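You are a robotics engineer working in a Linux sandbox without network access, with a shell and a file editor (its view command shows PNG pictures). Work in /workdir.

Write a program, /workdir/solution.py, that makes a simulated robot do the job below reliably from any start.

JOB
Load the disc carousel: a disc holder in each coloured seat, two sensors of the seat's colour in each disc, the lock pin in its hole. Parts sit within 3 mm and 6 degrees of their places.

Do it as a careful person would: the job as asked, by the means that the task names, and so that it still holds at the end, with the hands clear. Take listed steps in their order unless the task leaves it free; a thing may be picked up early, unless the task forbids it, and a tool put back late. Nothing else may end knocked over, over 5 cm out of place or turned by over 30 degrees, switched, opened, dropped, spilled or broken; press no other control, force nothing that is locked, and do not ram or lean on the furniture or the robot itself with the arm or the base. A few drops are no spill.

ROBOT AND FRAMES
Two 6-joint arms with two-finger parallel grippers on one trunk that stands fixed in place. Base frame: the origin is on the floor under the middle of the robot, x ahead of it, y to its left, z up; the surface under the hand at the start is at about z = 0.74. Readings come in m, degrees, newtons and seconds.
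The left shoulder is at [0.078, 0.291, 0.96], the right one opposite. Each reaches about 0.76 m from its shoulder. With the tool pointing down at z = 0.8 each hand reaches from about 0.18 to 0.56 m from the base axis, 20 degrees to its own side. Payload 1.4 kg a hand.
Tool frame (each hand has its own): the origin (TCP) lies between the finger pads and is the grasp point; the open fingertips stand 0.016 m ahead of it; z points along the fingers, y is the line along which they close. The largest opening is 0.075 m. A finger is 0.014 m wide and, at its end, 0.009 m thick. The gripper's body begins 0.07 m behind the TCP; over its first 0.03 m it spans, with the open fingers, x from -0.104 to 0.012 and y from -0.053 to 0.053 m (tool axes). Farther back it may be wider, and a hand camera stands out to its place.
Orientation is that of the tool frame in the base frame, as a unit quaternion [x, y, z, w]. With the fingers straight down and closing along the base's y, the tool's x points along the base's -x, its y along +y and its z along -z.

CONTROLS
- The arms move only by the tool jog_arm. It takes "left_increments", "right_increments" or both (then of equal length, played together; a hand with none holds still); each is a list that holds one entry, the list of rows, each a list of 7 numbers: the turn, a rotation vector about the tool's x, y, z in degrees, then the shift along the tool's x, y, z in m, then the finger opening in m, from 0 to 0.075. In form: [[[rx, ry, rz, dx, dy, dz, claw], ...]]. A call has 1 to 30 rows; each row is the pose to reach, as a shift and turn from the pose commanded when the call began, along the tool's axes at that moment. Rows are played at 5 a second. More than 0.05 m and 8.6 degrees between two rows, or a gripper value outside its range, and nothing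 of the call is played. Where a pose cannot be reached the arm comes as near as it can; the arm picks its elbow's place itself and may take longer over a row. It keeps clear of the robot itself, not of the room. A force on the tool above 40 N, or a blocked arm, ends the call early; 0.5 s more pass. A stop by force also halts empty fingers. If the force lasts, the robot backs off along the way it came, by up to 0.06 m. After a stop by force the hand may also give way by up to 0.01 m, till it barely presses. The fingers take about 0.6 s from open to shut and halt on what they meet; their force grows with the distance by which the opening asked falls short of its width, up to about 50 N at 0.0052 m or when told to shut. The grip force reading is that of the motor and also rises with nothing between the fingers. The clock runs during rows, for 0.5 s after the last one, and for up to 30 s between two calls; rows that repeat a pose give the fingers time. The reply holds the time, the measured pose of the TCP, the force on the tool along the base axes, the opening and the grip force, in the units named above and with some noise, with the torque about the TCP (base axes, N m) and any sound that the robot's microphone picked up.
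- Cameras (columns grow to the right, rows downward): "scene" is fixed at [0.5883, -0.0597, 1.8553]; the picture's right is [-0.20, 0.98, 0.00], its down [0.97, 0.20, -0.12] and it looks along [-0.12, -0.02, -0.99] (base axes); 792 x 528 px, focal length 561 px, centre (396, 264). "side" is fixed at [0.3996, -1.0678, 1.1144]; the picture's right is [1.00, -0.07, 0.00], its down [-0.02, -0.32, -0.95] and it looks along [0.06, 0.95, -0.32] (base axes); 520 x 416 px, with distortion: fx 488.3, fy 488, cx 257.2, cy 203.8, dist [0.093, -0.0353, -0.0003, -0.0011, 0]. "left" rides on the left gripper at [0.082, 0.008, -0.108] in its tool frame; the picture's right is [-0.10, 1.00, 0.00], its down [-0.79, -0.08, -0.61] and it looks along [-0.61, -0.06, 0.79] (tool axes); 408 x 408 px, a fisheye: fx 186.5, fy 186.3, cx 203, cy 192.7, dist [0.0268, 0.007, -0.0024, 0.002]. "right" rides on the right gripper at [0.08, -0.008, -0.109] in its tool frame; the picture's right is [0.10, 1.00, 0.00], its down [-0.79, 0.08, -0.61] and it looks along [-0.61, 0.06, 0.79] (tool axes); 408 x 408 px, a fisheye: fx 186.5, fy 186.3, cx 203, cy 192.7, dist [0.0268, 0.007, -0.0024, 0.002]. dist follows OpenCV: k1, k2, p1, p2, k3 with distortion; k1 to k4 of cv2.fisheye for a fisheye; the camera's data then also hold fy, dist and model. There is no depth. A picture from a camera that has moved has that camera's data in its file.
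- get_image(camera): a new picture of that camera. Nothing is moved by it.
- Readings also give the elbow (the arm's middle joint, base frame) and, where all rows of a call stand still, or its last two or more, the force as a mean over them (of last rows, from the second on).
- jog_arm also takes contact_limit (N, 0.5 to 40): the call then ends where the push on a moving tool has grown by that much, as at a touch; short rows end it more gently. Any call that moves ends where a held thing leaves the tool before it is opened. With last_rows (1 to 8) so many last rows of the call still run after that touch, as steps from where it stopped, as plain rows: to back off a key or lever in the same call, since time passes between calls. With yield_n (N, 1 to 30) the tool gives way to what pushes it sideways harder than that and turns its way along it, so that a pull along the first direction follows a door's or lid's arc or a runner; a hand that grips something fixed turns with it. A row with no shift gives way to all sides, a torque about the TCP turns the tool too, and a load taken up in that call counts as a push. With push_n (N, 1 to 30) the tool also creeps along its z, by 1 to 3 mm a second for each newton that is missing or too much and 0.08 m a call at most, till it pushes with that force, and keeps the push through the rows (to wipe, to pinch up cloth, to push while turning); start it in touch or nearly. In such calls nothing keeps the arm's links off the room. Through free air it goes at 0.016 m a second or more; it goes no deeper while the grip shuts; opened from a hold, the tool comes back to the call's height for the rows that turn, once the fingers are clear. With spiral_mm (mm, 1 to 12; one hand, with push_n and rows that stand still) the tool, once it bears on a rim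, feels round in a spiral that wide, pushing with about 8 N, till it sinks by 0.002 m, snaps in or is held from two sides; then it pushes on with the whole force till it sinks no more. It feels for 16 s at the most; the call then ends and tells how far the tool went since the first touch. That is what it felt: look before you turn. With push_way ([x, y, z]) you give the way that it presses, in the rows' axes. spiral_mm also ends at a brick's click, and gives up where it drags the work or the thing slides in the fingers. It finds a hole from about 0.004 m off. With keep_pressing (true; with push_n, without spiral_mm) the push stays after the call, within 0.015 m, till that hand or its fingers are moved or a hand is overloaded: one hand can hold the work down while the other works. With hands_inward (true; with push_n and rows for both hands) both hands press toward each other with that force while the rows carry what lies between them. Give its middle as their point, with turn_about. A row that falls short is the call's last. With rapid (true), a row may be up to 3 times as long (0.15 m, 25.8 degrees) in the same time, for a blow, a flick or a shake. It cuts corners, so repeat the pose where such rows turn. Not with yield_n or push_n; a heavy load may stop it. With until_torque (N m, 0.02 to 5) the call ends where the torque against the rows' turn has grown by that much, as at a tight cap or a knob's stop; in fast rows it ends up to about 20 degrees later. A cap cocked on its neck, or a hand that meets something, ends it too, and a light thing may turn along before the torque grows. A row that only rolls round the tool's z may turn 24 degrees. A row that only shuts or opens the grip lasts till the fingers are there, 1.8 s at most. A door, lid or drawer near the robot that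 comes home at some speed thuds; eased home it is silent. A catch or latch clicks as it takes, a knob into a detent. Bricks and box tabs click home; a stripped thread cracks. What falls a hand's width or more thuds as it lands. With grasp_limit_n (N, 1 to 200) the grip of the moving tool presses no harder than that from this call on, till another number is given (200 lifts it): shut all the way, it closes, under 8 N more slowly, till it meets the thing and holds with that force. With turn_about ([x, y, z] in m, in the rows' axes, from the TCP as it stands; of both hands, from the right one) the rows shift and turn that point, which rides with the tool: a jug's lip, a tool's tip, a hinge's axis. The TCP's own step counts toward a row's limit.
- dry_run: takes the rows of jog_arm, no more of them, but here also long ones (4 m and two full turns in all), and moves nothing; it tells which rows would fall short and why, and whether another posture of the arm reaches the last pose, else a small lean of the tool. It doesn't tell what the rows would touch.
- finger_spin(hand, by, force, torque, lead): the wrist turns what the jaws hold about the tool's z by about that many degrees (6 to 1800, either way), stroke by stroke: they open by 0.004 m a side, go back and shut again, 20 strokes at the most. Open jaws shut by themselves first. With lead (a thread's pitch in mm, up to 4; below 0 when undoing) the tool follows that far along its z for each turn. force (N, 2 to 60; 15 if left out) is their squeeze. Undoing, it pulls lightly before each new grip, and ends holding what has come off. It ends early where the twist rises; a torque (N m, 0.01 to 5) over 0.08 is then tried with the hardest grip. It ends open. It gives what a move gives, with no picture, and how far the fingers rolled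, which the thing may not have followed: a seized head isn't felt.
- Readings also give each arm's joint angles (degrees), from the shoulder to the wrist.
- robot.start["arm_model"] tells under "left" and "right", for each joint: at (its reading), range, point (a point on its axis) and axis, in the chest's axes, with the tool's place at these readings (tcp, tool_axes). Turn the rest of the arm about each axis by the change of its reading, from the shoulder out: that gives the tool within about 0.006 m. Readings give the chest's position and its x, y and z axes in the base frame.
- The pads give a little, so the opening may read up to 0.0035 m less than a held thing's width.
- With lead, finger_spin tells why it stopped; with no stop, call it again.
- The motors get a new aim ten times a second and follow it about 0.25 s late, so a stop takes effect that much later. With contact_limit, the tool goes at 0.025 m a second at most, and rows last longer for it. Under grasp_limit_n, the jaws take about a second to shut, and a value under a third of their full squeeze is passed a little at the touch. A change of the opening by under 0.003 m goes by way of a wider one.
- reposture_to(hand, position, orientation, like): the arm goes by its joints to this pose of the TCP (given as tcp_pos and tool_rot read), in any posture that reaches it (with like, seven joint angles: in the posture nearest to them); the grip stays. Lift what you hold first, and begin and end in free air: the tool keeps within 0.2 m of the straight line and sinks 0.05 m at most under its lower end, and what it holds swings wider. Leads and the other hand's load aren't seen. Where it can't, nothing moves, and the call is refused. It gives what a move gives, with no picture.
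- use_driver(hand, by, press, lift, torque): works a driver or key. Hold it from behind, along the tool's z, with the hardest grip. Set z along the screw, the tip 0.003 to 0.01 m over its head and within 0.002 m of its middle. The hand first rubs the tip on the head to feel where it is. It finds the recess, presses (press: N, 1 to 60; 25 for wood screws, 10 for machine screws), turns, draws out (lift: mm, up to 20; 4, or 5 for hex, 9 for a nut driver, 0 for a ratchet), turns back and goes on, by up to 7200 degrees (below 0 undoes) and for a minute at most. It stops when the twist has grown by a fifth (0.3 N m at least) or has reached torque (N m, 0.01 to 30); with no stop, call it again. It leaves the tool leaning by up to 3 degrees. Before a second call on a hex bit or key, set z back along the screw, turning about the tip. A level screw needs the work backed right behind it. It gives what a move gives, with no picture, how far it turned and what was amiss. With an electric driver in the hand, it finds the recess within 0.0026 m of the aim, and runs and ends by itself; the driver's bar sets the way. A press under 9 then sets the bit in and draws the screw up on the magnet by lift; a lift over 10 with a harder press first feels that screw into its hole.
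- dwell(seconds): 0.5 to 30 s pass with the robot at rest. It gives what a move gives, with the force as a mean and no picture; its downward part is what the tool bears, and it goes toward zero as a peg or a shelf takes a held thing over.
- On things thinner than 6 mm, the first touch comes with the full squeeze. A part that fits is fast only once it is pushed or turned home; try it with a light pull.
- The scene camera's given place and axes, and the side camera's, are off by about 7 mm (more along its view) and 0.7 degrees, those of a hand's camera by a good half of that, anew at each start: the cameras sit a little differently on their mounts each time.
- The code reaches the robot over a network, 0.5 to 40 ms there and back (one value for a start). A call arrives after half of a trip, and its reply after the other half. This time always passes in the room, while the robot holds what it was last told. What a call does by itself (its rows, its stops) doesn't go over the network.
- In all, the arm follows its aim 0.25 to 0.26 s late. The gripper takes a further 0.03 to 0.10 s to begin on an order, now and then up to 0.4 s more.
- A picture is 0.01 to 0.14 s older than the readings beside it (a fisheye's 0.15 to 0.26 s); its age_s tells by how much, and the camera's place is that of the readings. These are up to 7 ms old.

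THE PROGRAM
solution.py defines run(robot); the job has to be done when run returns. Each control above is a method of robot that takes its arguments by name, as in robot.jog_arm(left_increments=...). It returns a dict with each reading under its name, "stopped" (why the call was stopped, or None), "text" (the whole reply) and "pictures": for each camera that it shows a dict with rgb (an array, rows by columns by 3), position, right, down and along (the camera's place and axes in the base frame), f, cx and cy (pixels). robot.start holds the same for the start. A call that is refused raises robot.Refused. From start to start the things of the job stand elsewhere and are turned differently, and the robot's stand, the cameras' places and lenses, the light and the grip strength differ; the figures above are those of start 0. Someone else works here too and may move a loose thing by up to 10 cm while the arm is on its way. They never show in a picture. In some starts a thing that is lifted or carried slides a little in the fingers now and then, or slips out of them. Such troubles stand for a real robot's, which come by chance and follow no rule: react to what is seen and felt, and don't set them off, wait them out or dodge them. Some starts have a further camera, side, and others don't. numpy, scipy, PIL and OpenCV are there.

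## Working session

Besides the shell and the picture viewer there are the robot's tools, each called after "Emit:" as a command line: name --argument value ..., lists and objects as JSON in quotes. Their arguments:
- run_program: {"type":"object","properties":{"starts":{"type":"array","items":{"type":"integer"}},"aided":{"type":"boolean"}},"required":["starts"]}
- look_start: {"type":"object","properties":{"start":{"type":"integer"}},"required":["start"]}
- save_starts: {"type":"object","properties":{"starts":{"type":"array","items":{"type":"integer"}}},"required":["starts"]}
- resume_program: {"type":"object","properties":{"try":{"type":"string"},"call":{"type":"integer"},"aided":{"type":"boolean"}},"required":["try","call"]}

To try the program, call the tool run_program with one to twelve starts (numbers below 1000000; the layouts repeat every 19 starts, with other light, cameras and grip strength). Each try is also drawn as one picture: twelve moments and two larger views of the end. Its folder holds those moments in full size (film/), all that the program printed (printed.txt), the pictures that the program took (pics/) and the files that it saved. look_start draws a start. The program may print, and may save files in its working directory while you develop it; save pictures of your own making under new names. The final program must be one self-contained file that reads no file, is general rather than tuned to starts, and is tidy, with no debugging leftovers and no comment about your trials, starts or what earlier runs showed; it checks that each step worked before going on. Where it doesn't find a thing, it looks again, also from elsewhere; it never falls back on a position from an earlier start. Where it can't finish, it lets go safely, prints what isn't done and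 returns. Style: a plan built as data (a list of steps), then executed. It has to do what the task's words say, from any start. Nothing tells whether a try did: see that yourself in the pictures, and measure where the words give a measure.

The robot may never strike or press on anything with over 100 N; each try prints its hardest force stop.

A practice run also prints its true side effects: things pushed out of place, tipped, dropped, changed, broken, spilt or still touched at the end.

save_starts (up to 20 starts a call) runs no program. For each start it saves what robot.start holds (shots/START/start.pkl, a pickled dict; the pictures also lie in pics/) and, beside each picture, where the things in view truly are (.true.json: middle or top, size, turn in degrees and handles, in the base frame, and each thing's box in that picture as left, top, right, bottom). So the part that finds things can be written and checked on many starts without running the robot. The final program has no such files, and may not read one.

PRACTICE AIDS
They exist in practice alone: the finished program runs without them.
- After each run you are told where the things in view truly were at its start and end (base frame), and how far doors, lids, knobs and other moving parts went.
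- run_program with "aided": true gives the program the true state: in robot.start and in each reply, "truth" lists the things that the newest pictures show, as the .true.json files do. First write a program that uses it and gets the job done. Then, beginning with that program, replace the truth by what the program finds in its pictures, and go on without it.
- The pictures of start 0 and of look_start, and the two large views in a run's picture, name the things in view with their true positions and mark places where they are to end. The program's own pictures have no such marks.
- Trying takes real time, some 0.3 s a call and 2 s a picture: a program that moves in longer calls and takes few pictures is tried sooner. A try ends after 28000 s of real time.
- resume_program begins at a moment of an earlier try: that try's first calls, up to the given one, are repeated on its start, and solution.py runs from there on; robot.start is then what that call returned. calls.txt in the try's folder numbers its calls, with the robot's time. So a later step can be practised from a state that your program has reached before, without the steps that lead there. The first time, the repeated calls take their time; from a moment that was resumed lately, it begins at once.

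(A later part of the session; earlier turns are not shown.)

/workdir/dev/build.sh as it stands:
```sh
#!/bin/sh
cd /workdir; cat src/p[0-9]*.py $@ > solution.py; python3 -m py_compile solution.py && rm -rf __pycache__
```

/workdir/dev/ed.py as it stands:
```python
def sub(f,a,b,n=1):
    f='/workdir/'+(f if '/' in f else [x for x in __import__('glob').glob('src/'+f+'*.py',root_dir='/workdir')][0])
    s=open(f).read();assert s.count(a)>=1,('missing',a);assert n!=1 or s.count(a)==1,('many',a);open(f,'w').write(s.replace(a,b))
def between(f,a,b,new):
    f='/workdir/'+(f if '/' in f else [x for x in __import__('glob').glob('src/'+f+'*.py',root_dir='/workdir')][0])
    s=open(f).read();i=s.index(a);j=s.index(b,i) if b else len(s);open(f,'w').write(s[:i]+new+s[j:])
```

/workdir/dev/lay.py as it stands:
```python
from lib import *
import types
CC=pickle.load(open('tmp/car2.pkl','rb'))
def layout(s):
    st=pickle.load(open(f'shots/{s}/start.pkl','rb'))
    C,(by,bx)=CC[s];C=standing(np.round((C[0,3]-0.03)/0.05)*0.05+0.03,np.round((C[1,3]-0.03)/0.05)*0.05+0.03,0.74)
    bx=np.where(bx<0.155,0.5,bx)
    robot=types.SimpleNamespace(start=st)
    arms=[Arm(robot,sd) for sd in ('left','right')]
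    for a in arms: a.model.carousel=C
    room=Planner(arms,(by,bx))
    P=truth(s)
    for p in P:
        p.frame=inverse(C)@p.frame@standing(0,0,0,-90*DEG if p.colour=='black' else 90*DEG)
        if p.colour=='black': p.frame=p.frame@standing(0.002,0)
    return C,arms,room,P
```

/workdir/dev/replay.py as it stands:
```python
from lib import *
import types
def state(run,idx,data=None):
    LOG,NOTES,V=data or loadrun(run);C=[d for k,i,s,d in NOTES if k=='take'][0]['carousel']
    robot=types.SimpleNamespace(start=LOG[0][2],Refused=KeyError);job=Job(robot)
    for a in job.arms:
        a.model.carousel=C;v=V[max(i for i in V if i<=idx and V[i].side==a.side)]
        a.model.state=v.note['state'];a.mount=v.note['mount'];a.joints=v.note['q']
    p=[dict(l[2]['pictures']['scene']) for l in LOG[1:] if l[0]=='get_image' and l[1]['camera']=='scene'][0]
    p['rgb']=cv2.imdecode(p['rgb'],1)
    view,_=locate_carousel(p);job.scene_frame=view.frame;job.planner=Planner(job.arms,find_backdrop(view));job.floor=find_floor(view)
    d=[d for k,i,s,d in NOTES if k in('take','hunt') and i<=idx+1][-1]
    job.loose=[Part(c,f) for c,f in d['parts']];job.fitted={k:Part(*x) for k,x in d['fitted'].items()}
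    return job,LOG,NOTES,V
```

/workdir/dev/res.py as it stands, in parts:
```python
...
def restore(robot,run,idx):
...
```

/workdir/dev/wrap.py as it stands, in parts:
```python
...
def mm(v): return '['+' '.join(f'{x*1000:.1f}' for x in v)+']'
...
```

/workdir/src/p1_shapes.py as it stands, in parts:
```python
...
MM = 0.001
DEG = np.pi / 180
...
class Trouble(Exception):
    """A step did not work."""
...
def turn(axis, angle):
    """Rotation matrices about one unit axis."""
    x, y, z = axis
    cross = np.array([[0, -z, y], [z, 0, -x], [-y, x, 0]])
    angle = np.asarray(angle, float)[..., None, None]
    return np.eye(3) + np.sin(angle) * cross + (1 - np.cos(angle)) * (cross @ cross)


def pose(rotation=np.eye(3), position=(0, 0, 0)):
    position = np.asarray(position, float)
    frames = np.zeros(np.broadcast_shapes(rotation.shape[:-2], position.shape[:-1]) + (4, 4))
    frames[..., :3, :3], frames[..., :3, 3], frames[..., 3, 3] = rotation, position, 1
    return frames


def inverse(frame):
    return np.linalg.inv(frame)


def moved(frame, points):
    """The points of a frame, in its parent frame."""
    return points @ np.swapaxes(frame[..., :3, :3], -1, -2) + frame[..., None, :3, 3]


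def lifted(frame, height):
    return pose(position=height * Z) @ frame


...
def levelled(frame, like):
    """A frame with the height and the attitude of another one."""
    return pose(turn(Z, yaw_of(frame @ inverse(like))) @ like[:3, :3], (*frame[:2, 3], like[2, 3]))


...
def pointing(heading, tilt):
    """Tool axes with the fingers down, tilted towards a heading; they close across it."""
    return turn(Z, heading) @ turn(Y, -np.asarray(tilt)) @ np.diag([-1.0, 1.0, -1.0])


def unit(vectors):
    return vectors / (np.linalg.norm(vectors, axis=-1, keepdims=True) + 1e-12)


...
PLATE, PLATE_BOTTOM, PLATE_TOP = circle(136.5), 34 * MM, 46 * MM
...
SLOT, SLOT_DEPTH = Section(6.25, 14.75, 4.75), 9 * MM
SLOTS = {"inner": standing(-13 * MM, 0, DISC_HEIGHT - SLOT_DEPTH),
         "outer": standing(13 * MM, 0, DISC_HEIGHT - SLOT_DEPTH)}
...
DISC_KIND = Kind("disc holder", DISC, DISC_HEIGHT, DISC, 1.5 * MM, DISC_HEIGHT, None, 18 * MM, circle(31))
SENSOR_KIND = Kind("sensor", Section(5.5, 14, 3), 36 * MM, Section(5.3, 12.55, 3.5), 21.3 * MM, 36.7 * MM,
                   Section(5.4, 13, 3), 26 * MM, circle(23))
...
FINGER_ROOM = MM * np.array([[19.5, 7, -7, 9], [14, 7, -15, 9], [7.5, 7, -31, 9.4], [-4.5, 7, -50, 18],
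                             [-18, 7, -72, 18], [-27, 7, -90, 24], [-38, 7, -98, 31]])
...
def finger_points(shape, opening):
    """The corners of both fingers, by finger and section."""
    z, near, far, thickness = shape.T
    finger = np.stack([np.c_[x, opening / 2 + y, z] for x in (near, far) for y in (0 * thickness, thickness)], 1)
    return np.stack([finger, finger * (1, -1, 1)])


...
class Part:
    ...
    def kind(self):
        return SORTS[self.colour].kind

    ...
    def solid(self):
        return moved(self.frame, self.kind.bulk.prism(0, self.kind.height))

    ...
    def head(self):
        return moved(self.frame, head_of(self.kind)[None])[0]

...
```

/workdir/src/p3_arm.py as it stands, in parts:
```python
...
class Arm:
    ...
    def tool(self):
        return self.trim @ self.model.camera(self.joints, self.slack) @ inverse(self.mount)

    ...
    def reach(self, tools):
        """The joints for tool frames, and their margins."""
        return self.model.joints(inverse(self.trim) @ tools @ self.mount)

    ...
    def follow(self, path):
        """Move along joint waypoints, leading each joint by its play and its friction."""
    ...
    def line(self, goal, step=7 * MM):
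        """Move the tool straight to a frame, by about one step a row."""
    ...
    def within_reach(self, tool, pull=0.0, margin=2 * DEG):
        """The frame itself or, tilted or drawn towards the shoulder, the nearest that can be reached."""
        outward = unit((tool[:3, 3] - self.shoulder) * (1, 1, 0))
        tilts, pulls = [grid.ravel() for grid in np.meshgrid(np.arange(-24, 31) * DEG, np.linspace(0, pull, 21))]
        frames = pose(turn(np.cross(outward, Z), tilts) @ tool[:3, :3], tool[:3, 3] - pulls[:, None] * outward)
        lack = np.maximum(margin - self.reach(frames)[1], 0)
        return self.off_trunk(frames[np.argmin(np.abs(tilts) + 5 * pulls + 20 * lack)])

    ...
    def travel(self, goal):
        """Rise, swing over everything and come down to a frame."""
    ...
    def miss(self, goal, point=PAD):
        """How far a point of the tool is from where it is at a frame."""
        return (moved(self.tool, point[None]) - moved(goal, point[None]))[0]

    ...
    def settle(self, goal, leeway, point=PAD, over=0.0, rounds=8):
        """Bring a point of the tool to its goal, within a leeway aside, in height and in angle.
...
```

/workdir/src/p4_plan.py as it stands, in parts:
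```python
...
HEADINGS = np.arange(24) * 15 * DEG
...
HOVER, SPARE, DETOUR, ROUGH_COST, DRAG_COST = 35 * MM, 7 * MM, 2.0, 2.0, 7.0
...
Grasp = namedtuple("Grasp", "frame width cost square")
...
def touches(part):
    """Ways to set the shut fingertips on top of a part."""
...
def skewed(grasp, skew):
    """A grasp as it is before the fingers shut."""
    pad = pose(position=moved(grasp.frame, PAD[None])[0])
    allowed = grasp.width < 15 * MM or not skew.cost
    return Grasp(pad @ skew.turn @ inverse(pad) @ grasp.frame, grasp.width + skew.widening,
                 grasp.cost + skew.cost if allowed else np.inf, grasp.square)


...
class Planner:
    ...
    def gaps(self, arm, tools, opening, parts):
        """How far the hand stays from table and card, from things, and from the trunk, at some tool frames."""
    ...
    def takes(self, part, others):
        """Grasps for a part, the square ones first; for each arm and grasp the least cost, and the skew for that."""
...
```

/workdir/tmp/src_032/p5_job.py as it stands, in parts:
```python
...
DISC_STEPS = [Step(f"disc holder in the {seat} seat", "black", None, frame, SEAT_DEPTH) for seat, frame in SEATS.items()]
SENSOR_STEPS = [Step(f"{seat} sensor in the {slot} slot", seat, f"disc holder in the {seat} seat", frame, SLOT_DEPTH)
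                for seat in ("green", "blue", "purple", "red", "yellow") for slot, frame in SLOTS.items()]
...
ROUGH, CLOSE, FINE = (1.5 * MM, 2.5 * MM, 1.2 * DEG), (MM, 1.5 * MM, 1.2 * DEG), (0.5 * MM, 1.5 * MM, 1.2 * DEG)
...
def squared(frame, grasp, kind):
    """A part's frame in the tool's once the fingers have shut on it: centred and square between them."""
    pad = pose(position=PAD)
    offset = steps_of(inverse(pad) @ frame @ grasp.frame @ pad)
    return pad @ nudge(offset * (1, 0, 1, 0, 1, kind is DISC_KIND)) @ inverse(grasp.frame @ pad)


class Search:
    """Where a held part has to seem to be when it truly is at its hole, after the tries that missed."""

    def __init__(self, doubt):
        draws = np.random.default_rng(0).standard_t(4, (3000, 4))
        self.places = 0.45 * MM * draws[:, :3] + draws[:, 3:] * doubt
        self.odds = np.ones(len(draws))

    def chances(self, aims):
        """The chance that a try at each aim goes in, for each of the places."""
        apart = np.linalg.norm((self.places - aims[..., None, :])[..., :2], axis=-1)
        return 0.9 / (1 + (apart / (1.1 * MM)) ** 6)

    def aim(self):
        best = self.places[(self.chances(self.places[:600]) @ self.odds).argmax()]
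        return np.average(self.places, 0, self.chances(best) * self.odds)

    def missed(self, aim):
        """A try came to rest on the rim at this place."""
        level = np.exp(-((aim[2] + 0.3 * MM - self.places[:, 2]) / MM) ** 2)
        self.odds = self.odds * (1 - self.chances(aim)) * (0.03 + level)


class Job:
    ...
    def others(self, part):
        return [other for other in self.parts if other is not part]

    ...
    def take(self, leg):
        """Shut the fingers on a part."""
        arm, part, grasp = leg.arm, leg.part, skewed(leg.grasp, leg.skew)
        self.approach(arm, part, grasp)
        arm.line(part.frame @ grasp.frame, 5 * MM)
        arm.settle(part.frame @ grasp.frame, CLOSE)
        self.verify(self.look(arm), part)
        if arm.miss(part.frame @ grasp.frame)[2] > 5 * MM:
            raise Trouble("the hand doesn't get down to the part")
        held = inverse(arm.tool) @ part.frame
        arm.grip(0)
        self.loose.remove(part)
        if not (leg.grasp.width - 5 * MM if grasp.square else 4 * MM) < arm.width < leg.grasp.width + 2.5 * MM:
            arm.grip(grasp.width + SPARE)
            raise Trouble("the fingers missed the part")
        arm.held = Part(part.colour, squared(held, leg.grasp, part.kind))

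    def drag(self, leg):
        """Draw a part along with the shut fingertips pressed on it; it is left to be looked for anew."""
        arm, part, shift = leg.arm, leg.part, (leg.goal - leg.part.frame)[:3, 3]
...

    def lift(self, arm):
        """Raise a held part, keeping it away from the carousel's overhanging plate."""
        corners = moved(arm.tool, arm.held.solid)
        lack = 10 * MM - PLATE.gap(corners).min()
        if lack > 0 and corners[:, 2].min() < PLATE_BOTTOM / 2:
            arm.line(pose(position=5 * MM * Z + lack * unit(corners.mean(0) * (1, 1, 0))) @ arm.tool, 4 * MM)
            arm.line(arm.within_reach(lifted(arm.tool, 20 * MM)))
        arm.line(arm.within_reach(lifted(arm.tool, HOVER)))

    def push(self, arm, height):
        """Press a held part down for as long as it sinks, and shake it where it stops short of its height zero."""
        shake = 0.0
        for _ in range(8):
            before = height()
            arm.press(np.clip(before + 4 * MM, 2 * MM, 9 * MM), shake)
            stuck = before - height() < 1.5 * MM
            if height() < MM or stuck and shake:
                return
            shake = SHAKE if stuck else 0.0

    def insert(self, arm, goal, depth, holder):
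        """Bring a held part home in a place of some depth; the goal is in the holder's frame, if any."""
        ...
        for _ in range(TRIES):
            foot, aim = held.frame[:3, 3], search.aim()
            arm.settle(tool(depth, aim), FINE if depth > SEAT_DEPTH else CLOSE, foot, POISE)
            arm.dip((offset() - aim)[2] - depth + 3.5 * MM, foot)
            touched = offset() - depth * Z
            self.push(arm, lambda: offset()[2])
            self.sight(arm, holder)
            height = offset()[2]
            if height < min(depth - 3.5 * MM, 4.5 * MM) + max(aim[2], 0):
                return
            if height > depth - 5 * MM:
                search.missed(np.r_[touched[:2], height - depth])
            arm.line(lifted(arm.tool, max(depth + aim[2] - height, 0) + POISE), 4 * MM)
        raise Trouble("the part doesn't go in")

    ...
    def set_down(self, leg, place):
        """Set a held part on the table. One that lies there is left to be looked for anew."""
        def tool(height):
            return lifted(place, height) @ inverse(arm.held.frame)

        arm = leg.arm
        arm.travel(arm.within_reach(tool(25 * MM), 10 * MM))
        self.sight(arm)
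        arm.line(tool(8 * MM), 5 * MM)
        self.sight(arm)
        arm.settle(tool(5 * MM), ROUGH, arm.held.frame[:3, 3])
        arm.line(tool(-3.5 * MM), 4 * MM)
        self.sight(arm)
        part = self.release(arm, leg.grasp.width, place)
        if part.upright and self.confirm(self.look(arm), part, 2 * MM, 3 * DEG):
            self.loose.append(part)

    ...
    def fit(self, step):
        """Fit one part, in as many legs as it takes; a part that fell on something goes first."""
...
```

```bash
cd /workdir && export OMP_NUM_THREADS=1 OPENBLAS_NUM_THREADS=1 && python3 - <<'E'
import sys;sys.path.insert(0,'dev')
from ed import *
sub('p5','''class Search:''','''def swung(frame, width):
    """The frame of a sensor that was taken askew: unless held by its corners, it has swung flat or end on."""
    frames = frame @ pose(turn(Z, np.arange(-90, 90) * DEG))
    return frames[np.abs(frames[:, 1, int(width > 15 * MM)]).argmax()] if width < 24.3 * MM else frame


class Search:''')
sub('p5','''        arm.held = Part(part.colour, squared(held, leg.grasp, part.kind))
''','''        arm.held = Part(part.colour, squared(held, leg.grasp, part.kind))
        if part.kind is SENSOR_KIND and not grasp.square:
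            arm.held.frame = swung(arm.held.frame, arm.width)
''')
between('p5','    def lift(self, arm):','    def push(','''    def lift(self, arm):
        """Raise a held part. Near the carousel it is first drawn away from the overhanging plate."""
        start, corners = arm.tool, moved(arm.tool, arm.held.solid)
        away, gap = unit(corners.mean(0) * (1, 1, 0)), PLATE.gap(corners).min()
        for room in (12 * MM, 22 * MM):
            foot, height = start, HOVER
            if gap < room and corners[:, 2].min() < PLATE_BOTTOM / 2:
                foot, height = pose(position=5 * MM * Z + (room - gap) * away) @ start, HOVER + 15 * MM
                arm.line(foot, 4 * MM)
            top = arm.within_reach(lifted(foot, height))
            arm.line(top)
            if arm.miss(top)[2] > -13 * MM:
                return
        raise Trouble("the part is caught")

''')
sub('p5','''        arm = leg.arm
        arm.travel(arm.within_reach(tool(25 * MM), 10 * MM))
''','''        arm = leg.arm
        place = levelled(place @ leg.grasp.frame @ arm.held.frame, place)
        arm.travel(arm.within_reach(tool(25 * MM), 10 * MM))
''')
sub('p5','''            if height < min(depth - 3.5 * MM, 4.5 * MM) + max(aim[2], 0):
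''','''            tips = moved(inverse(held.frame), finger_points(FINGER_ROOM, arm.width))[..., 2].min()
            if height < min(depth - 3.5 * MM + np.clip(depth - tips, 0, 1.5 * MM), 4.5 * MM) + max(aim[2], 0):
''')
E
grep -h "line z" runs/03[12]_*/log.txt | sed 's/.*miss \[\([^]]*\)\].*/\1/' | awk '{print int($3)}' | sort -n | uniq -c | head -12; grep -h -B3 -A3 "held off" runs/032_start35/log.txt | head -0;  sed -n 183,226p runs/032_start35/log.txt | cut -c1-170
```

```text
      1 -23
      1 -13
      2 -12
      2 -11
      3 -9
     11 -8
     15 -7
     27 -6
     53 -5
     92 -4
    147 -3
    231 -2
 269  DRAG left bla[-120.3 130.0 10.8]-48/0.69 by [73.6 42.5 0.0] tilt -16 cost 11.2
 274   look l True 222 0.97 tip moved [-1.0 -0.5 0.4] q [47, 23, 117, 39, 72, 76]
 274     refit black 84/85 [0.3 -0.5 -0.0][0.0 0.0 -0.3] at [-120.4 129.5 -0.0] -48.2
 275   line z [53.7] miss [0.5 -0.6 -0.4] F [-1.4, 0.7, 2.1]
 277   look l True 165 1.02 tip moved [-0.3 -0.1 0.4] q [46, 29, 119, 32, 72, 75]
 277     refit black 81/82 [-0.1 -0.1 -0.0][0.0 0.0 -0.0] at [-120.5 129.5 -0.0] -48.2
 277   settle True 0 [0.2 -0.5 -0.0] -> [0.2 -0.5 -0.0][-0.0 0.0 -0.1]
 278   line z [30.7] miss [0.3 -1.0 8.2] F [0.5, 0.2, 7.5]
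 280   line z [64.0] miss [-1.4 2.4 0.3] F [-0.9, 0.0, -3.4]
 284   look l True 174 1.02 tip moved [0.5 0.1 0.2] q [47, 30, 84, 62, 88, -1]
 288   look l True 239 1.01 tip moved [0.1 -0.1 0.2] q [53, 29, 85, 62, 88, 40]
 292   look l True 81 0.98 tip moved [0.6 0.1 -0.3] q [40, 28, 86, 61, 88, -41]
 292   stray bla[-120.0 129.3 10.8]-48/0.94
 292  HUNT [-38.3 188.8 64.3] ['black'] found ['bla[-120.0 129.3 10.8]-48/0.94']
 294  DRAG right bla[-120.0 129.3 10.8]-48/0.94 by [25.0 43.3 0.0] tilt -16 cost 13.5
 299   look r True 214 1.0 tip moved [0.9 0.9 -0.1] q [59, 46, 77, 67, 81, 27]
 299     refit black 75/77 [-0.2 -0.1 -0.0][-0.0 0.0 0.2] at [-120.3 129.5 -0.0] -47.6
 300   line z [53.7] miss [-0.4 0.4 -0.6] F [-0.6, -0.3, 1.9]
 302   look r True 130 0.98 tip moved [-0.8 -0.4 0.3] q [59, 50, 80, 61, 81, 26]
 302     refit black 76/78 [-0.0 -0.1 -0.0][-0.0 0.0 0.1] at [-120.3 129.4 -0.0] -47.6
 302   settle True 0 [-1.1 0.1 -0.4] -> [-1.1 0.1 -0.4][-0.1 0.1 0.1]
 303   line z [30.7] miss [-0.9 -0.9 8.5] F [-3.0, -3.8, 5.8]
 305   line z [64.4] miss [-2.0 -2.4 -1.7] F [-3.8, -5.9, -1.7]
 312   look l True 110 0.98 tip moved [-0.3 0.3 0.2] q [55, 24, 92, 60, 88, -1]
 316   look l True 127 1.02 tip moved [-0.0 0.4 0.1] q [62, 23, 93, 59, 88, 40]
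 320   look l True 47 1.0 tip moved [0.2 0.1 -0.3] q [47, 23, 93, 59, 88, -41]
 320   stray bla[-118.8 130.7 10.8]-48/0.88
 320  HUNT [-85.3 181.1 62.6] ['black'] found ['bla[-118.8 130.7 10.8]-48/0.88']
 320  DRAG left bla[-118.8 130.7 10.8]-48/0.88 by [60.1 60.1 0.0] tilt -16 cost 18.6
 325   look l True 250 1.01 tip moved [-0.5 -0.3 -0.1] q [47, 20, 121, 34, 72, 92]
 325     refit black 89/89 [-0.2 -0.2 -0.0][-0.0 -0.0 0.5] at [-119.2 130.7 -0.0] -47.5
 326   line z [53.7] miss [0.8 0.7 -1.2] F [0.3, -0.2, 1.8]
 328   look l True 127 0.94 tip moved [0.0 -0.2 0.2] q [46, 26, 124, 25, 72, 92]
 328     refit black 101/101 [0.1 0.0 0.0][0.0 0.0 -0.1] at [-119.1 130.7 -0.0] -47.5
 328   settle True 0 [0.8 0.6 -1.0] -> [0.8 0.6 -1.0][0.1 0.0 0.2]
 329   line z [30.7] miss [-0.1 0.1 7.8] F [1.1, 2.4, 9.6]
 331   line z [72.9] miss [-1.1 2.7 -1.1] F [-0.9, -0.1, -1.5]
 335   look l True 142 1.0 tip moved [-0.4 -0.2 0.4] q [49, 29, 85, 62, 88, -1]
 339   look l True 222 1.0 tip moved [0.7 0.2 -0.1] q [55, 28, 87, 61, 88, 40]
 343   look l True 85 1.02 tip moved [-0.0 -0.2 -0.2] q [42, 27, 87, 61, 88, -41]
 343   stray bla[-68.3 178.1 10.8]-44/0.90
 343   stray bla_[-98.9 30.5 72.7][-0.65, 0.58, 0.5]/0.19
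 343  HUNT [-50.2 185.0 71.8] ['black'] found ['bla[-68.3 178.1 10.8]-44/0.90']
 345  TAKE right bla[-68.3 178.1 10.8]-44/0.90  tilt 0 w [58.0] pad [0.0 0.0 18.0] skew [0. 0.] cost 3.8 last True
```

```bash
cd /workdir && export OMP_NUM_THREADS=1 OPENBLAS_NUM_THREADS=1 && cat > dev/k9.py <<'E'
from replay import *
job,LOG,NOTES,V=state('032_35',269)
for k,i,s,d in NOTES:
    if k=='take' and 265<i<340:
        g=d['grasp'];tip=moved(g,np.array([[-0.007,0,0.0195]]))[0]
        print(i,s,tip*1000,'y',g[:3,1],'z',g[:3,2])
    if k=='send' and i in(279,280,304,305,330,331):
        r=LOG[i-1][2];print('   ',i,len(d['cmds']),r[s+'_contact_force'],r[s+'_tcp_pos'],[t['centre'] for t in r.get('truth',[]) if 'disc' in t['name']][:0])
p=[p for p in job.loose if p.colour=='black'][0]
grasps,costs,sk=job.planner.takes(p,job.others(p))
for a in range(2):
    for k in np.argsort(costs[a])[:4]:
        g=grasps[k];print(a,round(costs[a,k],1),g.square,g.width,round(np.arcsin(-g.frame[2,0])/DEG),job.planner.gaps(job.arms[a],(p.frame@g.frame)[None],g.width+SPARE,job.others(p))[:,0]*1000)
E
python3 dev/k9.py; grep -h "line z" runs/03[12]_*/log.txt | grep -E "miss \[[^ ]+ [^ ]+ -1[1-3]"
```

```text
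270 left [-1.3458 18.8244 20.    ] y [-0.9778  0.2098  0.    ] z [-0.0578 -0.2695 -0.9613]
    279 7 [0.5, 0.2, 7.5] [0.2131, 0.0054, 0.7824] []
    280 18 [-3.6, 1.6, 0.9] [0.288, 0.0551, 0.7694] []
295 right [-1.3262 18.8254 20.    ] y [-0.9775  0.2108 -0.    ] z [-0.0581 -0.2694 -0.9613]
    304 7 [-3.0, -3.8, 5.8] [0.2108, 0.0341, 0.7798] []
    305 11 [-3.8, -5.2, 0.4] [0.2369, 0.0769, 0.7713] []
321 left [12.2268 13.9991 20.    ] y [-0.9987 -0.0517 -0.    ] z [ 0.0143 -0.2753 -0.9613]
    330 6 [1.1, 2.4, 9.6] [0.2197, -0.0057, 0.7846] []
    331 18 [-4.1, -0.6, 4.7] [0.2759, 0.0507, 0.7808] []
0 34.8 False 0.057 -40 [-0.2303 -0.1678  1.5214]
0 39.8 False 0.057 -32 [12.9509 -1.4287 -1.7883]
0 40.0 False 0.057 -32 [ 9.9509 -1.4287 -1.7999]
0 inf False 0.058 45 [ 17.5     20.     -50.9781]
1 inf True 0.058 -40 [ -3.2303 -51.9461   3.6268]
1 inf True 0.058 -40 [ -0.2303 -48.9461   2.5416]
1 inf True 0.058 -32 [  9.9509 -42.0491   0.1676]
1 inf True 0.058 -32 [ 12.9509 -39.0491   0.2166]
 222   line z [64.4] miss [-4.5 2.8 -11.2] F [0.1, 0.4, -2.7]
 428   line z [78.2] miss [-6.4 1.1 -12.6] F [0.4, -0.5, -2.1]
 511   line z [133.9] miss [-2.5 -1.9 -13.8] F [-2.1, -2.8, -1.4]
 738   line z [79.4] miss [-5.5 -1.8 -12.0] F [-8.0, -4.3, -1.2]
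 222   line z [63.5] miss [-4.8 2.3 -11.7] F [-1.0, 0.7, -2.9]
```

```bash
cd /workdir && cat > dev/e11.py <<'E'
def experiment(robot):
    job=restore(robot,'032_35',277);arm=job.arms[0];d=job.taken
    def where():
        t=robot.get_image(camera='left')['truth'];t=min([x for x in t if 'disc' in x['name'] and x['centre'][2]<0.77],key=lambda x:np.hypot(x['centre'][0]-0.21,x['centre'][1]))
        return np.array(t['centre']),t['yaw']
    p0,_=where();T0=d['frame']@d['grasp'];way=unit(np.array([73.6,42.5,0]))
    for back,depth in ((0,10),(0,16),(8,10),(8,16),(14,10),(14,16),(14,22),(14,6)):
        p,y=where();T=pose(position=(p-p0)*(1,1,0)-back*MM*way)@T0
        arm.line(lifted(T,13*MM));arm.settle(lifted(T,13*MM),ROUGH)
        pressed=lifted(T,-depth*MM);r=arm.line(pressed,4*MM);f=r['left_contact_force'];t0=arm.tool
        r=arm.follow(arm.reach(pose(position=np.linspace(0,way*0.015,4))@pressed)[0]);m=arm.miss(t0)
        arm.line(lifted(arm.tool,15*MM));p1,y1=where()
        print(back,depth,f,r['left_contact_force'],'tool',mm(m),'disc',mm(p1-p),y1-y)
E
sh dev/build.sh dev/wrap.py dev/res.py dev/e11.py
```

```text
(no output)
```

Emit:
resume_program --try "032_start35" --call 277 --aided true

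```text
start 35: the program ran to its end; ended at 492 s after 61 calls; force stops 0; side effects: none; picture: runs/036_start35/film.png
truly, at the start (base frame, m): disc holder middle [0.277, 0.177, 0.75], turned -124.0 degrees; green-top sensor middle [0.198, -0.27, 0.758], turned -135.0 degrees; green-top sensor middle [0.395, -0.432, 0.758], turned -178.0 degrees; disc holder middle [0.392, 0.162, 0.75], turned 51.0 degrees; blue-top sensor middle [0.588, -0.354, 0.758], turned -150.0 degrees; blue-top sensor middle [0.372, -0.269, 0.758], turned 150.0 degrees; disc holder middle [0.208, 0.011, 0.75], turned 42.0 degrees; purple-top sensor middle [0.441, -0.5, 0.758], turned -145.0 degrees; purple-top sensor middle [0.508, -0.555, 0.758], turned -104.0 degrees; disc holder middle [0.44, 0.056, 0.75], turned 1.0 degrees; red-top sensor middle [0.188, -0.511, 0.758], turned 97.0 degrees; red-top sensor middle [0.284, -0.341, 0.758], turned 37.0 degrees; disc holder middle [0.288, 0.312, 0.75], turned -3.0 degrees; yellow-top sensor middle [0.171, -0.384, 0.758], turned 64.0 degrees; yellow-top sensor middle [0.434, -0.292, 0.758], turned 13.0 degrees; lock pin middle [0.276, -0.604, 0.763], turned 55.0 degrees
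truly, at the end (base frame, m): disc holder middle [0.257, -0.066, 0.796], turned -126.0 degrees; green-top sensor middle [0.198, -0.27, 0.758], turned -135.0 degrees; green-top sensor middle [0.395, -0.432, 0.758], turned -178.0 degrees; disc holder middle [0.371, 0.179, 0.75], turned 40.0 degrees; blue-top sensor middle [0.588, -0.354, 0.758], turned -150.0 degrees; blue-top sensor middle [0.372, -0.269, 0.758], turned 150.0 degrees; disc holder middle [0.209, 0.011, 0.75], turned 41.0 degrees; purple-top sensor middle [0.441, -0.5, 0.758], turned -145.0 degrees; purple-top sensor middle [0.508, -0.555, 0.758], turned -104.0 degrees; disc holder middle [0.42, -0.12, 0.796], turned 90.0 degrees; red-top sensor middle [0.188, -0.511, 0.758], turned 97.0 degrees; red-top sensor middle [0.284, -0.341, 0.758], turned 37.0 degrees; disc holder middle [0.357, -0.034, 0.796], turned 162.0 degrees; yellow-top sensor middle [0.171, -0.384, 0.758], turned 64.0 degrees; yellow-top sensor middle [0.434, -0.292, 0.758], turned 13.0 degrees; lock pin middle [0.276, -0.604, 0.763], turned 55.0 degrees
0 10 [1.4, 0.5, 7.9] [-4.5, -0.1, 3.8] tool [2.6 2.7 0.3] disc [1.0 0.0 0.0] 0.0
0 16 [2.8, 2.2, 11.6] [-3.6, 0.5, 7.3] tool [3.6 3.0 0.1] disc [0.0 0.0 0.0] 0.0
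8 10 [-0.4, 2.4, 9.6] [-6.0, 1.2, 5.3] tool [3.5 2.8 0.3] disc [0.0 0.0 0.0] 0.0
8 16 [0.8, 3.5, 12.0] [-4.0, 0.8, 7.6] tool [3.1 2.8 0.2] disc [0.0 -1.0 0.0] 0.0
14 10 [-0.1, 2.8, 6.7] [-4.7, -0.2, 5.6] tool [3.1 3.1 -0.2] disc [0.0 0.0 0.0] 0.0
14 16 [0.0, 4.8, 11.7] [-4.8, 0.3, 8.3] tool [3.5 2.9 -0.0] disc [0.0 0.0 0.0] 0.0
14 22 [1.7, 4.1, 16.3] [-3.5, 1.9, 11.9] tool [3.5 2.8 0.3] disc [0.0 0.0 0.0] 0.0
14 6 [0.9, 0.7, 5.9] [-3.8, 0.2, 3.1] tool [4.7 4.6 -0.2] disc [0.0 1.0 0.0] -1.0
```

```bash
cd /workdir && export OMP_NUM_THREADS=1 OPENBLAS_NUM_THREADS=1 && python3 - <<'E'
import sys;sys.path.insert(0,'dev')
from ed import *
between('p4','def touches(part):','def skewed(','''def touches(part):
    """Ways to set a corner of the shut fingertips on top of a part, best into a slot."""
    top, tips = np.r_[part.solid.mean(0)[:2], part.top], finger_points(FINGER_ROOM[:1], 0).reshape(-1, 3)
    points = [(top, 2)] + [(top + 0.65 * part.kind.head.half.max() * way, 3) for way in turn(Z, HEADINGS[::3]) @ X]
    if part.kind is DISC_KIND and part.upright:
        points += [(moved(part.frame @ slot, np.array([[0, along * MM, SLOT_DEPTH - 2 * MM]]))[0], abs(along) / 10)
                   for slot in SLOTS.values() for along in (-6, 0, 6)]
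    return [Grasp(inverse(part.frame) @ pose(axes, point - axes @ tips[(tips @ axes[2]).argmin()]),
                  0.0, cost + (tilt / (28 * DEG)) ** 2, False)
            for tilt in np.array([-32, -24, -16, 16, 28, 40]) * DEG for roll in (-15 * DEG, 15 * DEG)
            for axes in pointing(HEADINGS, tilt) @ turn(X, roll) for point, cost in points]


''')
E
cat > dev/e11.py <<'E'
def experiment(robot):
    job=restore(robot,'032_35',277);job.floor=[]
    job.planner.failures=[]
    arm=job.arms[0];arm.line(lifted(arm.tool,40*MM))
    job.fit(DISC_STEPS[4])
    job.loose=[p for p in job.loose]
    # the sensor by the trunk
    p=min([p for p in job.loose if p.colour=='yellow'],key=lambda p:p.head[0])
    job.loose=[q for q in job.loose if q.colour!='yellow' or q is p]+[]
    job.missing=lambda:[]
    job.fit([s for s in SENSOR_STEPS if s.colour=='yellow'][1])
E
sh dev/build.sh dev/wrap.py dev/res.py dev/e11.py; python3 dev/t2.py 16
```

```text
== 16 [ 0.33 -0.12]
   black blue [0.21 0.01] l DRAG t-16 w0 sk0 pad4,31 gap [23, 13, 10]/20 elb 104/111 c10.6 ->[-0.11  0.18]
   green outer [ 0.2  -0.27] r ROUGH t-16 w25 sk0 pad0,35 gap [30, 8, 10]/16 elb 142/80 c7.7 ->[ 0.16 -0.3 ]
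   blue outer [ 0.59 -0.35] r ROUGH t-16 w19 sk0 pad0,35 gap [14, 20, 160]/15 elb 58/69 c5.3 ->[-0.09  0.2 ]
   yellow outer [ 0.17 -0.38] r ROUGH t-32 w25 sk0 pad-2,35 gap [25, 6, 7]/20 elb 128/93 c9.9 ->[ 0.16 -0.3 ]
   orange  [ 0.28 -0.6 ] r t-0 w22 sk0 pad0,39 gap [36, 20, 140]/20 elb 103/72 c5.0 ->[-0.08  0.2 ]
  t 31.8
```

Emit:
resume_program --try "032_start35" --call 277 --aided true

```text
start 35: the program ran to its end; ended at 711 s after 166 calls; force stops 0; side effects: none; picture: runs/037_start35/film.png
truly, at the start (base frame, m): disc holder middle [0.277, 0.177, 0.75], turned -124.0 degrees; green-top sensor middle [0.198, -0.27, 0.758], turned -135.0 degrees; green-top sensor middle [0.395, -0.432, 0.758], turned -178.0 degrees; disc holder middle [0.392, 0.162, 0.75], turned 51.0 degrees; blue-top sensor middle [0.588, -0.354, 0.758], turned -150.0 degrees; blue-top sensor middle [0.372, -0.269, 0.758], turned 150.0 degrees; disc holder middle [0.208, 0.011, 0.75], turned 42.0 degrees; purple-top sensor middle [0.441, -0.5, 0.758], turned -145.0 degrees; purple-top sensor middle [0.508, -0.555, 0.758], turned -104.0 degrees; disc holder middle [0.44, 0.056, 0.75], turned 1.0 degrees; red-top sensor middle [0.188, -0.511, 0.758], turned 97.0 degrees; red-top sensor middle [0.284, -0.341, 0.758], turned 37.0 degrees; disc holder middle [0.288, 0.312, 0.75], turned -3.0 degrees; yellow-top sensor middle [0.171, -0.384, 0.758], turned 64.0 degrees; yellow-top sensor middle [0.434, -0.292, 0.758], turned 13.0 degrees; lock pin middle [0.276, -0.604, 0.763], turned 55.0 degrees
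truly, at the end (base frame, m): disc holder middle [0.256, -0.067, 0.796], turned -125.0 degrees; green-top sensor middle [0.198, -0.27, 0.758], turned -135.0 degrees; green-top sensor middle [0.395, -0.432, 0.758], turned -178.0 degrees; disc holder middle [0.366, 0.167, 0.75], turned 36.0 degrees; blue-top sensor middle [0.588, -0.354, 0.758], turned -150.0 degrees; blue-top sensor middle [0.372, -0.269, 0.758], turned 150.0 degrees; disc holder middle [0.357, -0.206, 0.796], turned 18.0 degrees; purple-top sensor middle [0.441, -0.5, 0.758], turned -145.0 degrees; purple-top sensor middle [0.508, -0.555, 0.758], turned -104.0 degrees; disc holder middle [0.42, -0.12, 0.796], turned 90.0 degrees; red-top sensor middle [0.188, -0.511, 0.758], turned 97.0 degrees; red-top sensor middle [0.284, -0.341, 0.758], turned 37.0 degrees; disc holder middle [0.357, -0.034, 0.796], turned 162.0 degrees; yellow-top sensor middle [0.244, -0.059, 0.815], turned 55.0 degrees; yellow-top sensor middle [0.427, -0.296, 0.758], turned 15.0 degrees; lock pin middle [0.276, -0.604, 0.763], turned 55.0 degrees
the right arm was stopped: stopped in row 9 (right hand): the held thing left the tool; the commanded pose is now the measured one
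```

```bash
cd /workdir && grep -E "STEP|TAKE|DRAG|DOWN|HUNT|stray|TROUBLE|GAVE|RECOG|TEXT|line z|grip" runs/037_start35/log.txt | cut -c1-200
```

```text
   1   line z [93.7] miss [-0.4 2.6 -0.8] F [-0.6, -0.2, -2.7]
   1 STEP disc holder in the blue seat loose 12
   4  DRAG right bla[-120.3 130.0 10.8]-48/0.90 by [60.1 60.1 0.0] tilt -16 cost 12.3
  10   line z [52.8] miss [1.2 -0.5 -0.1] F [-0.6, -2.4, 1.8]
  14   line z [30.3] miss [1.7 -1.0 7.2] F [-2.2, -3.6, 6.1]
  16   line z [72.3] miss [-0.5 -2.5 -2.1] F [-3.9, -2.8, -1.1]
  31   stray bla[42.4 297.2 10.8]-50/0.99
  31   stray bla[-79.0 177.9 10.8]-49/0.89
  31  HUNT [-59.3 174.5 70.1] ['black'] found ['bla[42.4 297.2 10.8]-50/0.99']
  33  TAKE right bla[42.4 297.2 10.8]-50/0.99  tilt 22 w [54.3] pad [-1.9 0.0 22.9] skew [0. 0.] cost 5.0 last True
  39   line z [44.5] miss [-0.1 0.1 -1.8] F [-2.0, -4.3, 0.8]
  42   line z [31.2] miss [-0.2 0.2 -1.0] F [0.7, 1.6, 2.1]
  45   grip [0.0 53.1] 53.9
  46   line z [65.3] miss [-0.7 -2.9 -7.5] F [0.2, -1.7, -2.7]
  47 TEXT {'stopped': 'stopped in row 9 (right hand): the held thing left the tool; the commanded pose is now the measured one', 'stopped in row 9 (right hand)': 'the held thing left the tool; the com
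  48 TROUBLE the right arm was stopped: stopped in row 9 (right hand): the held thing left the tool; the commanded pose is now the measured one
  63  RECOGNISE disc holder in the blue seat False [0.2 0.5 2.8][-0.7 -2.6 -0.0] 40 86
  63   stray bla[-78.9 178.2 10.8]-49/0.97
  63   stray bla[37.2 285.6 10.8]-54/0.92
  63  HUNT [35.9 290.8 131.0] ['black'] found ['bla[-78.9 178.2 10.8]-49/0.97']
  65  TAKE right bla[-78.9 178.2 10.8]-49/0.97  tilt 0 w [54.3] pad [-1.9 0.0 18.0] skew [0. 0.] cost 4.0 last True
  71   line z [43.0] miss [-0.2 1.6 -0.1] F [0.3, 2.6, 1.7]
  75   line z [28.0] miss [-0.1 -0.8 -0.7] F [0.2, 1.3, 2.0]
  78   grip [0.0 53.3] 52.9
  79   line z [61.6] miss [-1.7 -4.0 -4.4] F [0.1, 0.0, -2.9]
  84   line z [85.1] miss [2.3 0.7 -2.3] F [0.1, -0.1, 0.7]
  94   grip [59.3 59.4] 0.1
  95   line z [108.5] miss [-1.5 -1.2 0.3] F [0.1, 0.5, -1.7]
  97 STEP yellow sensor in the outer slot loose 11
  97  TAKE right yel[-158.6 -264.0 29.0]150/0.90 ROUGH tilt -8 w [28.0] pad [-4.3 -2.5 22.9] skew [0. 0.] cost 28.0 last False
 102   line z [58.9] miss [-0.8 -1.6 0.1] F [0.7, 0.3, 1.9]
 106   line z [32.8] miss [-0.3 0.5 -0.5] F [0.5, 0.2, 2.0]
 109   grip [0.0 25.7] 52.9
 110   line z [67.5] miss [0.8 1.2 1.2] F [-1.6, -0.4, -2.0]
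 110  DOWN yel[135.0 -150.0 29.0]90/0.00 tilt -8
 116   line z [40.3] miss [-1.2 -0.3 1.2] F [2.5, -0.9, 1.4]
 120   line z [28.7] miss [0.1 -0.4 2.2] F [-5.6, 0.1, 1.9]
 123   grip [44.0 43.8] 0.0
 124   line z [66.7] miss [-1.4 1.1 -3.0] F [1.5, 0.1, -1.4]
 126  TAKE right yel[135.6 -149.7 29.0]94/0.00  tilt 0 w [10.6] pad [0.0 0.0 26.0] skew [0. 0.] cost 0.4 last True
 131   line z [59.0] miss [0.7 0.7 0.3] F [-0.9, -0.3, 2.2]
 134   line z [36.0] miss [0.0 -0.1 -0.7] F [-0.9, -0.5, 1.7]
 137   grip [0.0 8.9] 53.2
 138   line z [70.6] miss [-2.5 0.1 -3.1] F [0.0, -1.0, -2.5]
 143   line z [108.5] miss [-0.6 -0.4 -0.2] F [0.0, 0.3, 1.7]
 154   line z [109.0] miss [-2.3 -3.1 -1.2] F [-0.3, -0.6, -3.4]
 163   grip [26.6 26.8] 0.1
 164   line z [131.7] miss [-1.3 -3.1 -1.7] F [-0.4, 0.8, -2.2]
```

```bash
cd /workdir && export OMP_NUM_THREADS=1 OPENBLAS_NUM_THREADS=1 && cat dev/inject.py; for f in $(grep -l -E "TROUBLE.*(left the tool|slipped|turned in)" runs/0*/log.txt); do echo $f; grep -E "TAKE|TROUBLE.*(left the tool|slipped|turned in)" $f | grep -B1 TROUBLE | grep -v "^--" | cut -c1-125; done
```

```text
INJECT=[]
_get=Logged.__getattr__
def _inj(s,name):
    call=_get(s,name)
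    if name!='jog_arm': return call
    def jog(**kw):
        (key,(rows,)),=kw.items()
        if not INJECT or not key.startswith(INJECT[0].side) or len(rows)<6: return call(**kw)
        k=min(int(INJECT[1]*len(rows)),len(rows)-1);arm=INJECT[0];INJECT.clear()
        rows=[r if i<k else r[:6]+[min(arm.width+0.008,0.075)] for i,r in enumerate(rows[:k+3])]
        say('INJECT row',k);call(**{key:[rows]})
        return dict(call(**{key:[[[0]*7]*4]}),stopped='injected slip')
    return jog
Logged.__getattr__=_inj
runs/015_start8/log.txt
 114  TAKE left black [121.3 269.6 0.0] tilt 0 w [54.3] pad [-1.9 0.0 16.0] skew [0. 0.] cost 1.9 last True
 130 TROUBLE the left arm was stopped: stopped in row 4 (left hand): the held thing left the tool; the commanded pose is now 
runs/017_start11/log.txt
 433  TAKE left purple [-116.0 -132.8 0.0] tilt 22 w [25.1] pad [0.0 0.0 32.0] skew [0. 0.] cost 3.0 last True
 475 TROUBLE the part has turned in the fingers
runs/017_start9/log.txt
 450  TAKE right purple [-156.2 -169.8 0.0] tilt 33 w [25.1] pad [0.0 0.0 32.0] skew [0. 0.] cost 3.2 last True
 468 TROUBLE the part has slipped out of the fingers
 486  TAKE right purple [156.3 -259.4 0.0] tilt 41 w [25.1] pad [0.0 0.0 32.0] skew [0. 0.] cost 6.6 last True
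 510 TROUBLE the part has turned in the fingers
runs/018_start13/log.txt
 205  TAKE right bla[-133.0 114.7 10.8]150/0.86 tilt 0 w [58.0] pad [0.0 0.0 16.0] skew [0. 0.] cost 2.5 last True
 231 TROUBLE the part has turned in the fingers
 314  TAKE right bla[-120.6 180.2 11.1]60/0.00 tilt 0 w [54.3] pad [-1.9 0.0 16.0] skew [0. 0.] cost 1.9 last True
 331 TROUBLE the part has turned in the fingers
runs/018_start14/log.txt
 123  TAKE left bla[30.1 462.1 10.8]-73/0.70 tilt 0 w [54.3] pad [-1.9 0.0 16.0] skew [0. 0.] cost 1.9 last True
 140 TROUBLE the left arm was stopped: stopped in row 4 (left hand): the held thing left the tool; the commanded pose is now 
runs/029_start31/log.txt
 176  TAKE left bla[34.2 283.0 10.8]-15/0.91  tilt 0 w [54.3] pad [-1.9 0.0 18.0] skew [0. 0.] cost 3.8 last True
 190 TROUBLE the left arm was stopped: stopped in row 4 (left hand): the held thing left the tool; the commanded pose is now 
 320  TAKE right bla[-120.8 135.6 10.7]165/0.00  tilt 0 w [58.0] pad [0.0 0.0 18.0] skew [0. 0.] cost 4.0 last True
 335 TROUBLE the right arm was stopped: stopped in row 4 (right hand): the held thing left the tool; the commanded pose is no
 501  TAKE right blu[124.4 -320.4 29.0]99/0.86  tilt 22 w [10.6] pad [0.0 0.0 27.9] skew [0. 0.] cost 4.2 last False
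 515 TROUBLE the right arm was stopped: stopped in row 30 (right hand): the held thing left the tool; the commanded pose is n
runs/029_start34/log.txt
 161  TAKE right bla[50.3 221.2 10.8]-16/0.91  tilt 22 w [58.0] pad [0.0 0.0 22.9] skew [0. 0.] cost 4.8 last True
 183 TROUBLE the right arm was stopped: stopped in row 1 (right hand): the held thing left the tool; the commanded pose is no
runs/031_start39/log.txt
  58  TAKE left bla[-95.0 287.0 10.8]65/0.94  tilt -8 w [58.0] pad [0.0 0.0 21.9] skew [0. 0.] cost 4.1 last True
  72 TROUBLE the left arm was stopped: stopped in row 6 (left hand): the held thing left the tool; the commanded pose is now 
runs/032_start35/log.txt
 202  TAKE left bla[63.9 281.1 10.8]-39/0.92  tilt 16 w [58.0] pad [0.0 0.0 22.6] skew [0. 0.] cost 4.5 last True
 217 TROUBLE the left arm was stopped: stopped in row 13 (left hand): the held thing left the tool; the commanded pose is now
runs/032_start52/log.txt
 220  TAKE left bla[28.3 171.3 10.8]58/0.94  tilt 0 w [58.0] pad [0.0 0.0 18.0] skew [0. 0.] cost 3.8 last True
 237 TROUBLE the left arm was stopped: stopped in row 6 (left hand): the held thing left the tool; the commanded pose is now 
runs/037_start35/log.txt
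  33  TAKE right bla[42.4 297.2 10.8]-50/0.99  tilt 22 w [54.3] pad [-1.9 0.0 22.9] skew [0. 0.] cost 5.0 last True
  48 TROUBLE the right arm was stopped: stopped in row 9 (right hand): the held thing left the tool; the commanded pose is no
```

```bash
cd /workdir; ls; ls dev src tmp | head -120; wc src/*; cat dev/build.sh
```

```text
dev
pics
runs
shots
solution.py
src
start0
tmp
dev:
a1.py
a2.py
a3.py
a4.py
a5.py
a6.py
b1.py
base1.py
build.sh
c1.py
c2.py
cal0.py
cal1.py
cal2.py
cam0.py
col0.py
crop0.py
drops.py
e10.py
e11.py
e5.py
e6.py
e7.py
e8.py
e9.py
ed.py
exp2.py
exp3.py
fing0.py
fr0.py
g1.py
geo0.py
h0.py
h1.py
h2.py
h3.py
h4.py
hist.py
hull.py
inject.py
k1.py
k2.py
k3.py
k4.py
k5.py
k6.py
k7.py
k8.py
k9.py
kin0.py
lay.py
lay0.py
lib.py
m1.py
m2.py
path.py
probe_finger.py
probe_rim.py
probe_self.py
probe_trunk.py
probe_trunk2.py
probe_trunk3.py
replay.py
res.py
rim.py
s1.py
s2.py
s3.py
s4.py
s5.py
s6.py
s7.py
s8.py
short.py
sil.py
stuck.py
t0.py
t1.py
t10.py
t11.py
t12.py
t13.py
t14.py
t15.py
t16.py
t17.py
t18.py
t19.py
t2.py
t3.py
t4.py
t5.py
t6.py
t7.py
t8.py
t9.py
trunk.py
trunk2.py
trunk3.py
trunk4.py
u1.py
u2.py
v.py
v2.py
v3.py
wrap.py
z.py

src:
p1_shapes.py
p2_vision.py
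p3_arm.py
p4_plan.py
p5_job.py

tmp:
b.png
c.png
cal.pkl
   310   1733  12865 src/p1_shapes.py
   515   3338  26619 src/p2_vision.py
   436   2857  24196 src/p3_arm.py
   272   2228  16429 src/p4_plan.py
   570   3497  28714 src/p5_job.py
  2103  13653 108823 total
#!/bin/sh
cd /workdir; cat src/p[0-9]*.py $@ > solution.py; python3 -m py_compile solution.py && rm -rf __pycache__
```

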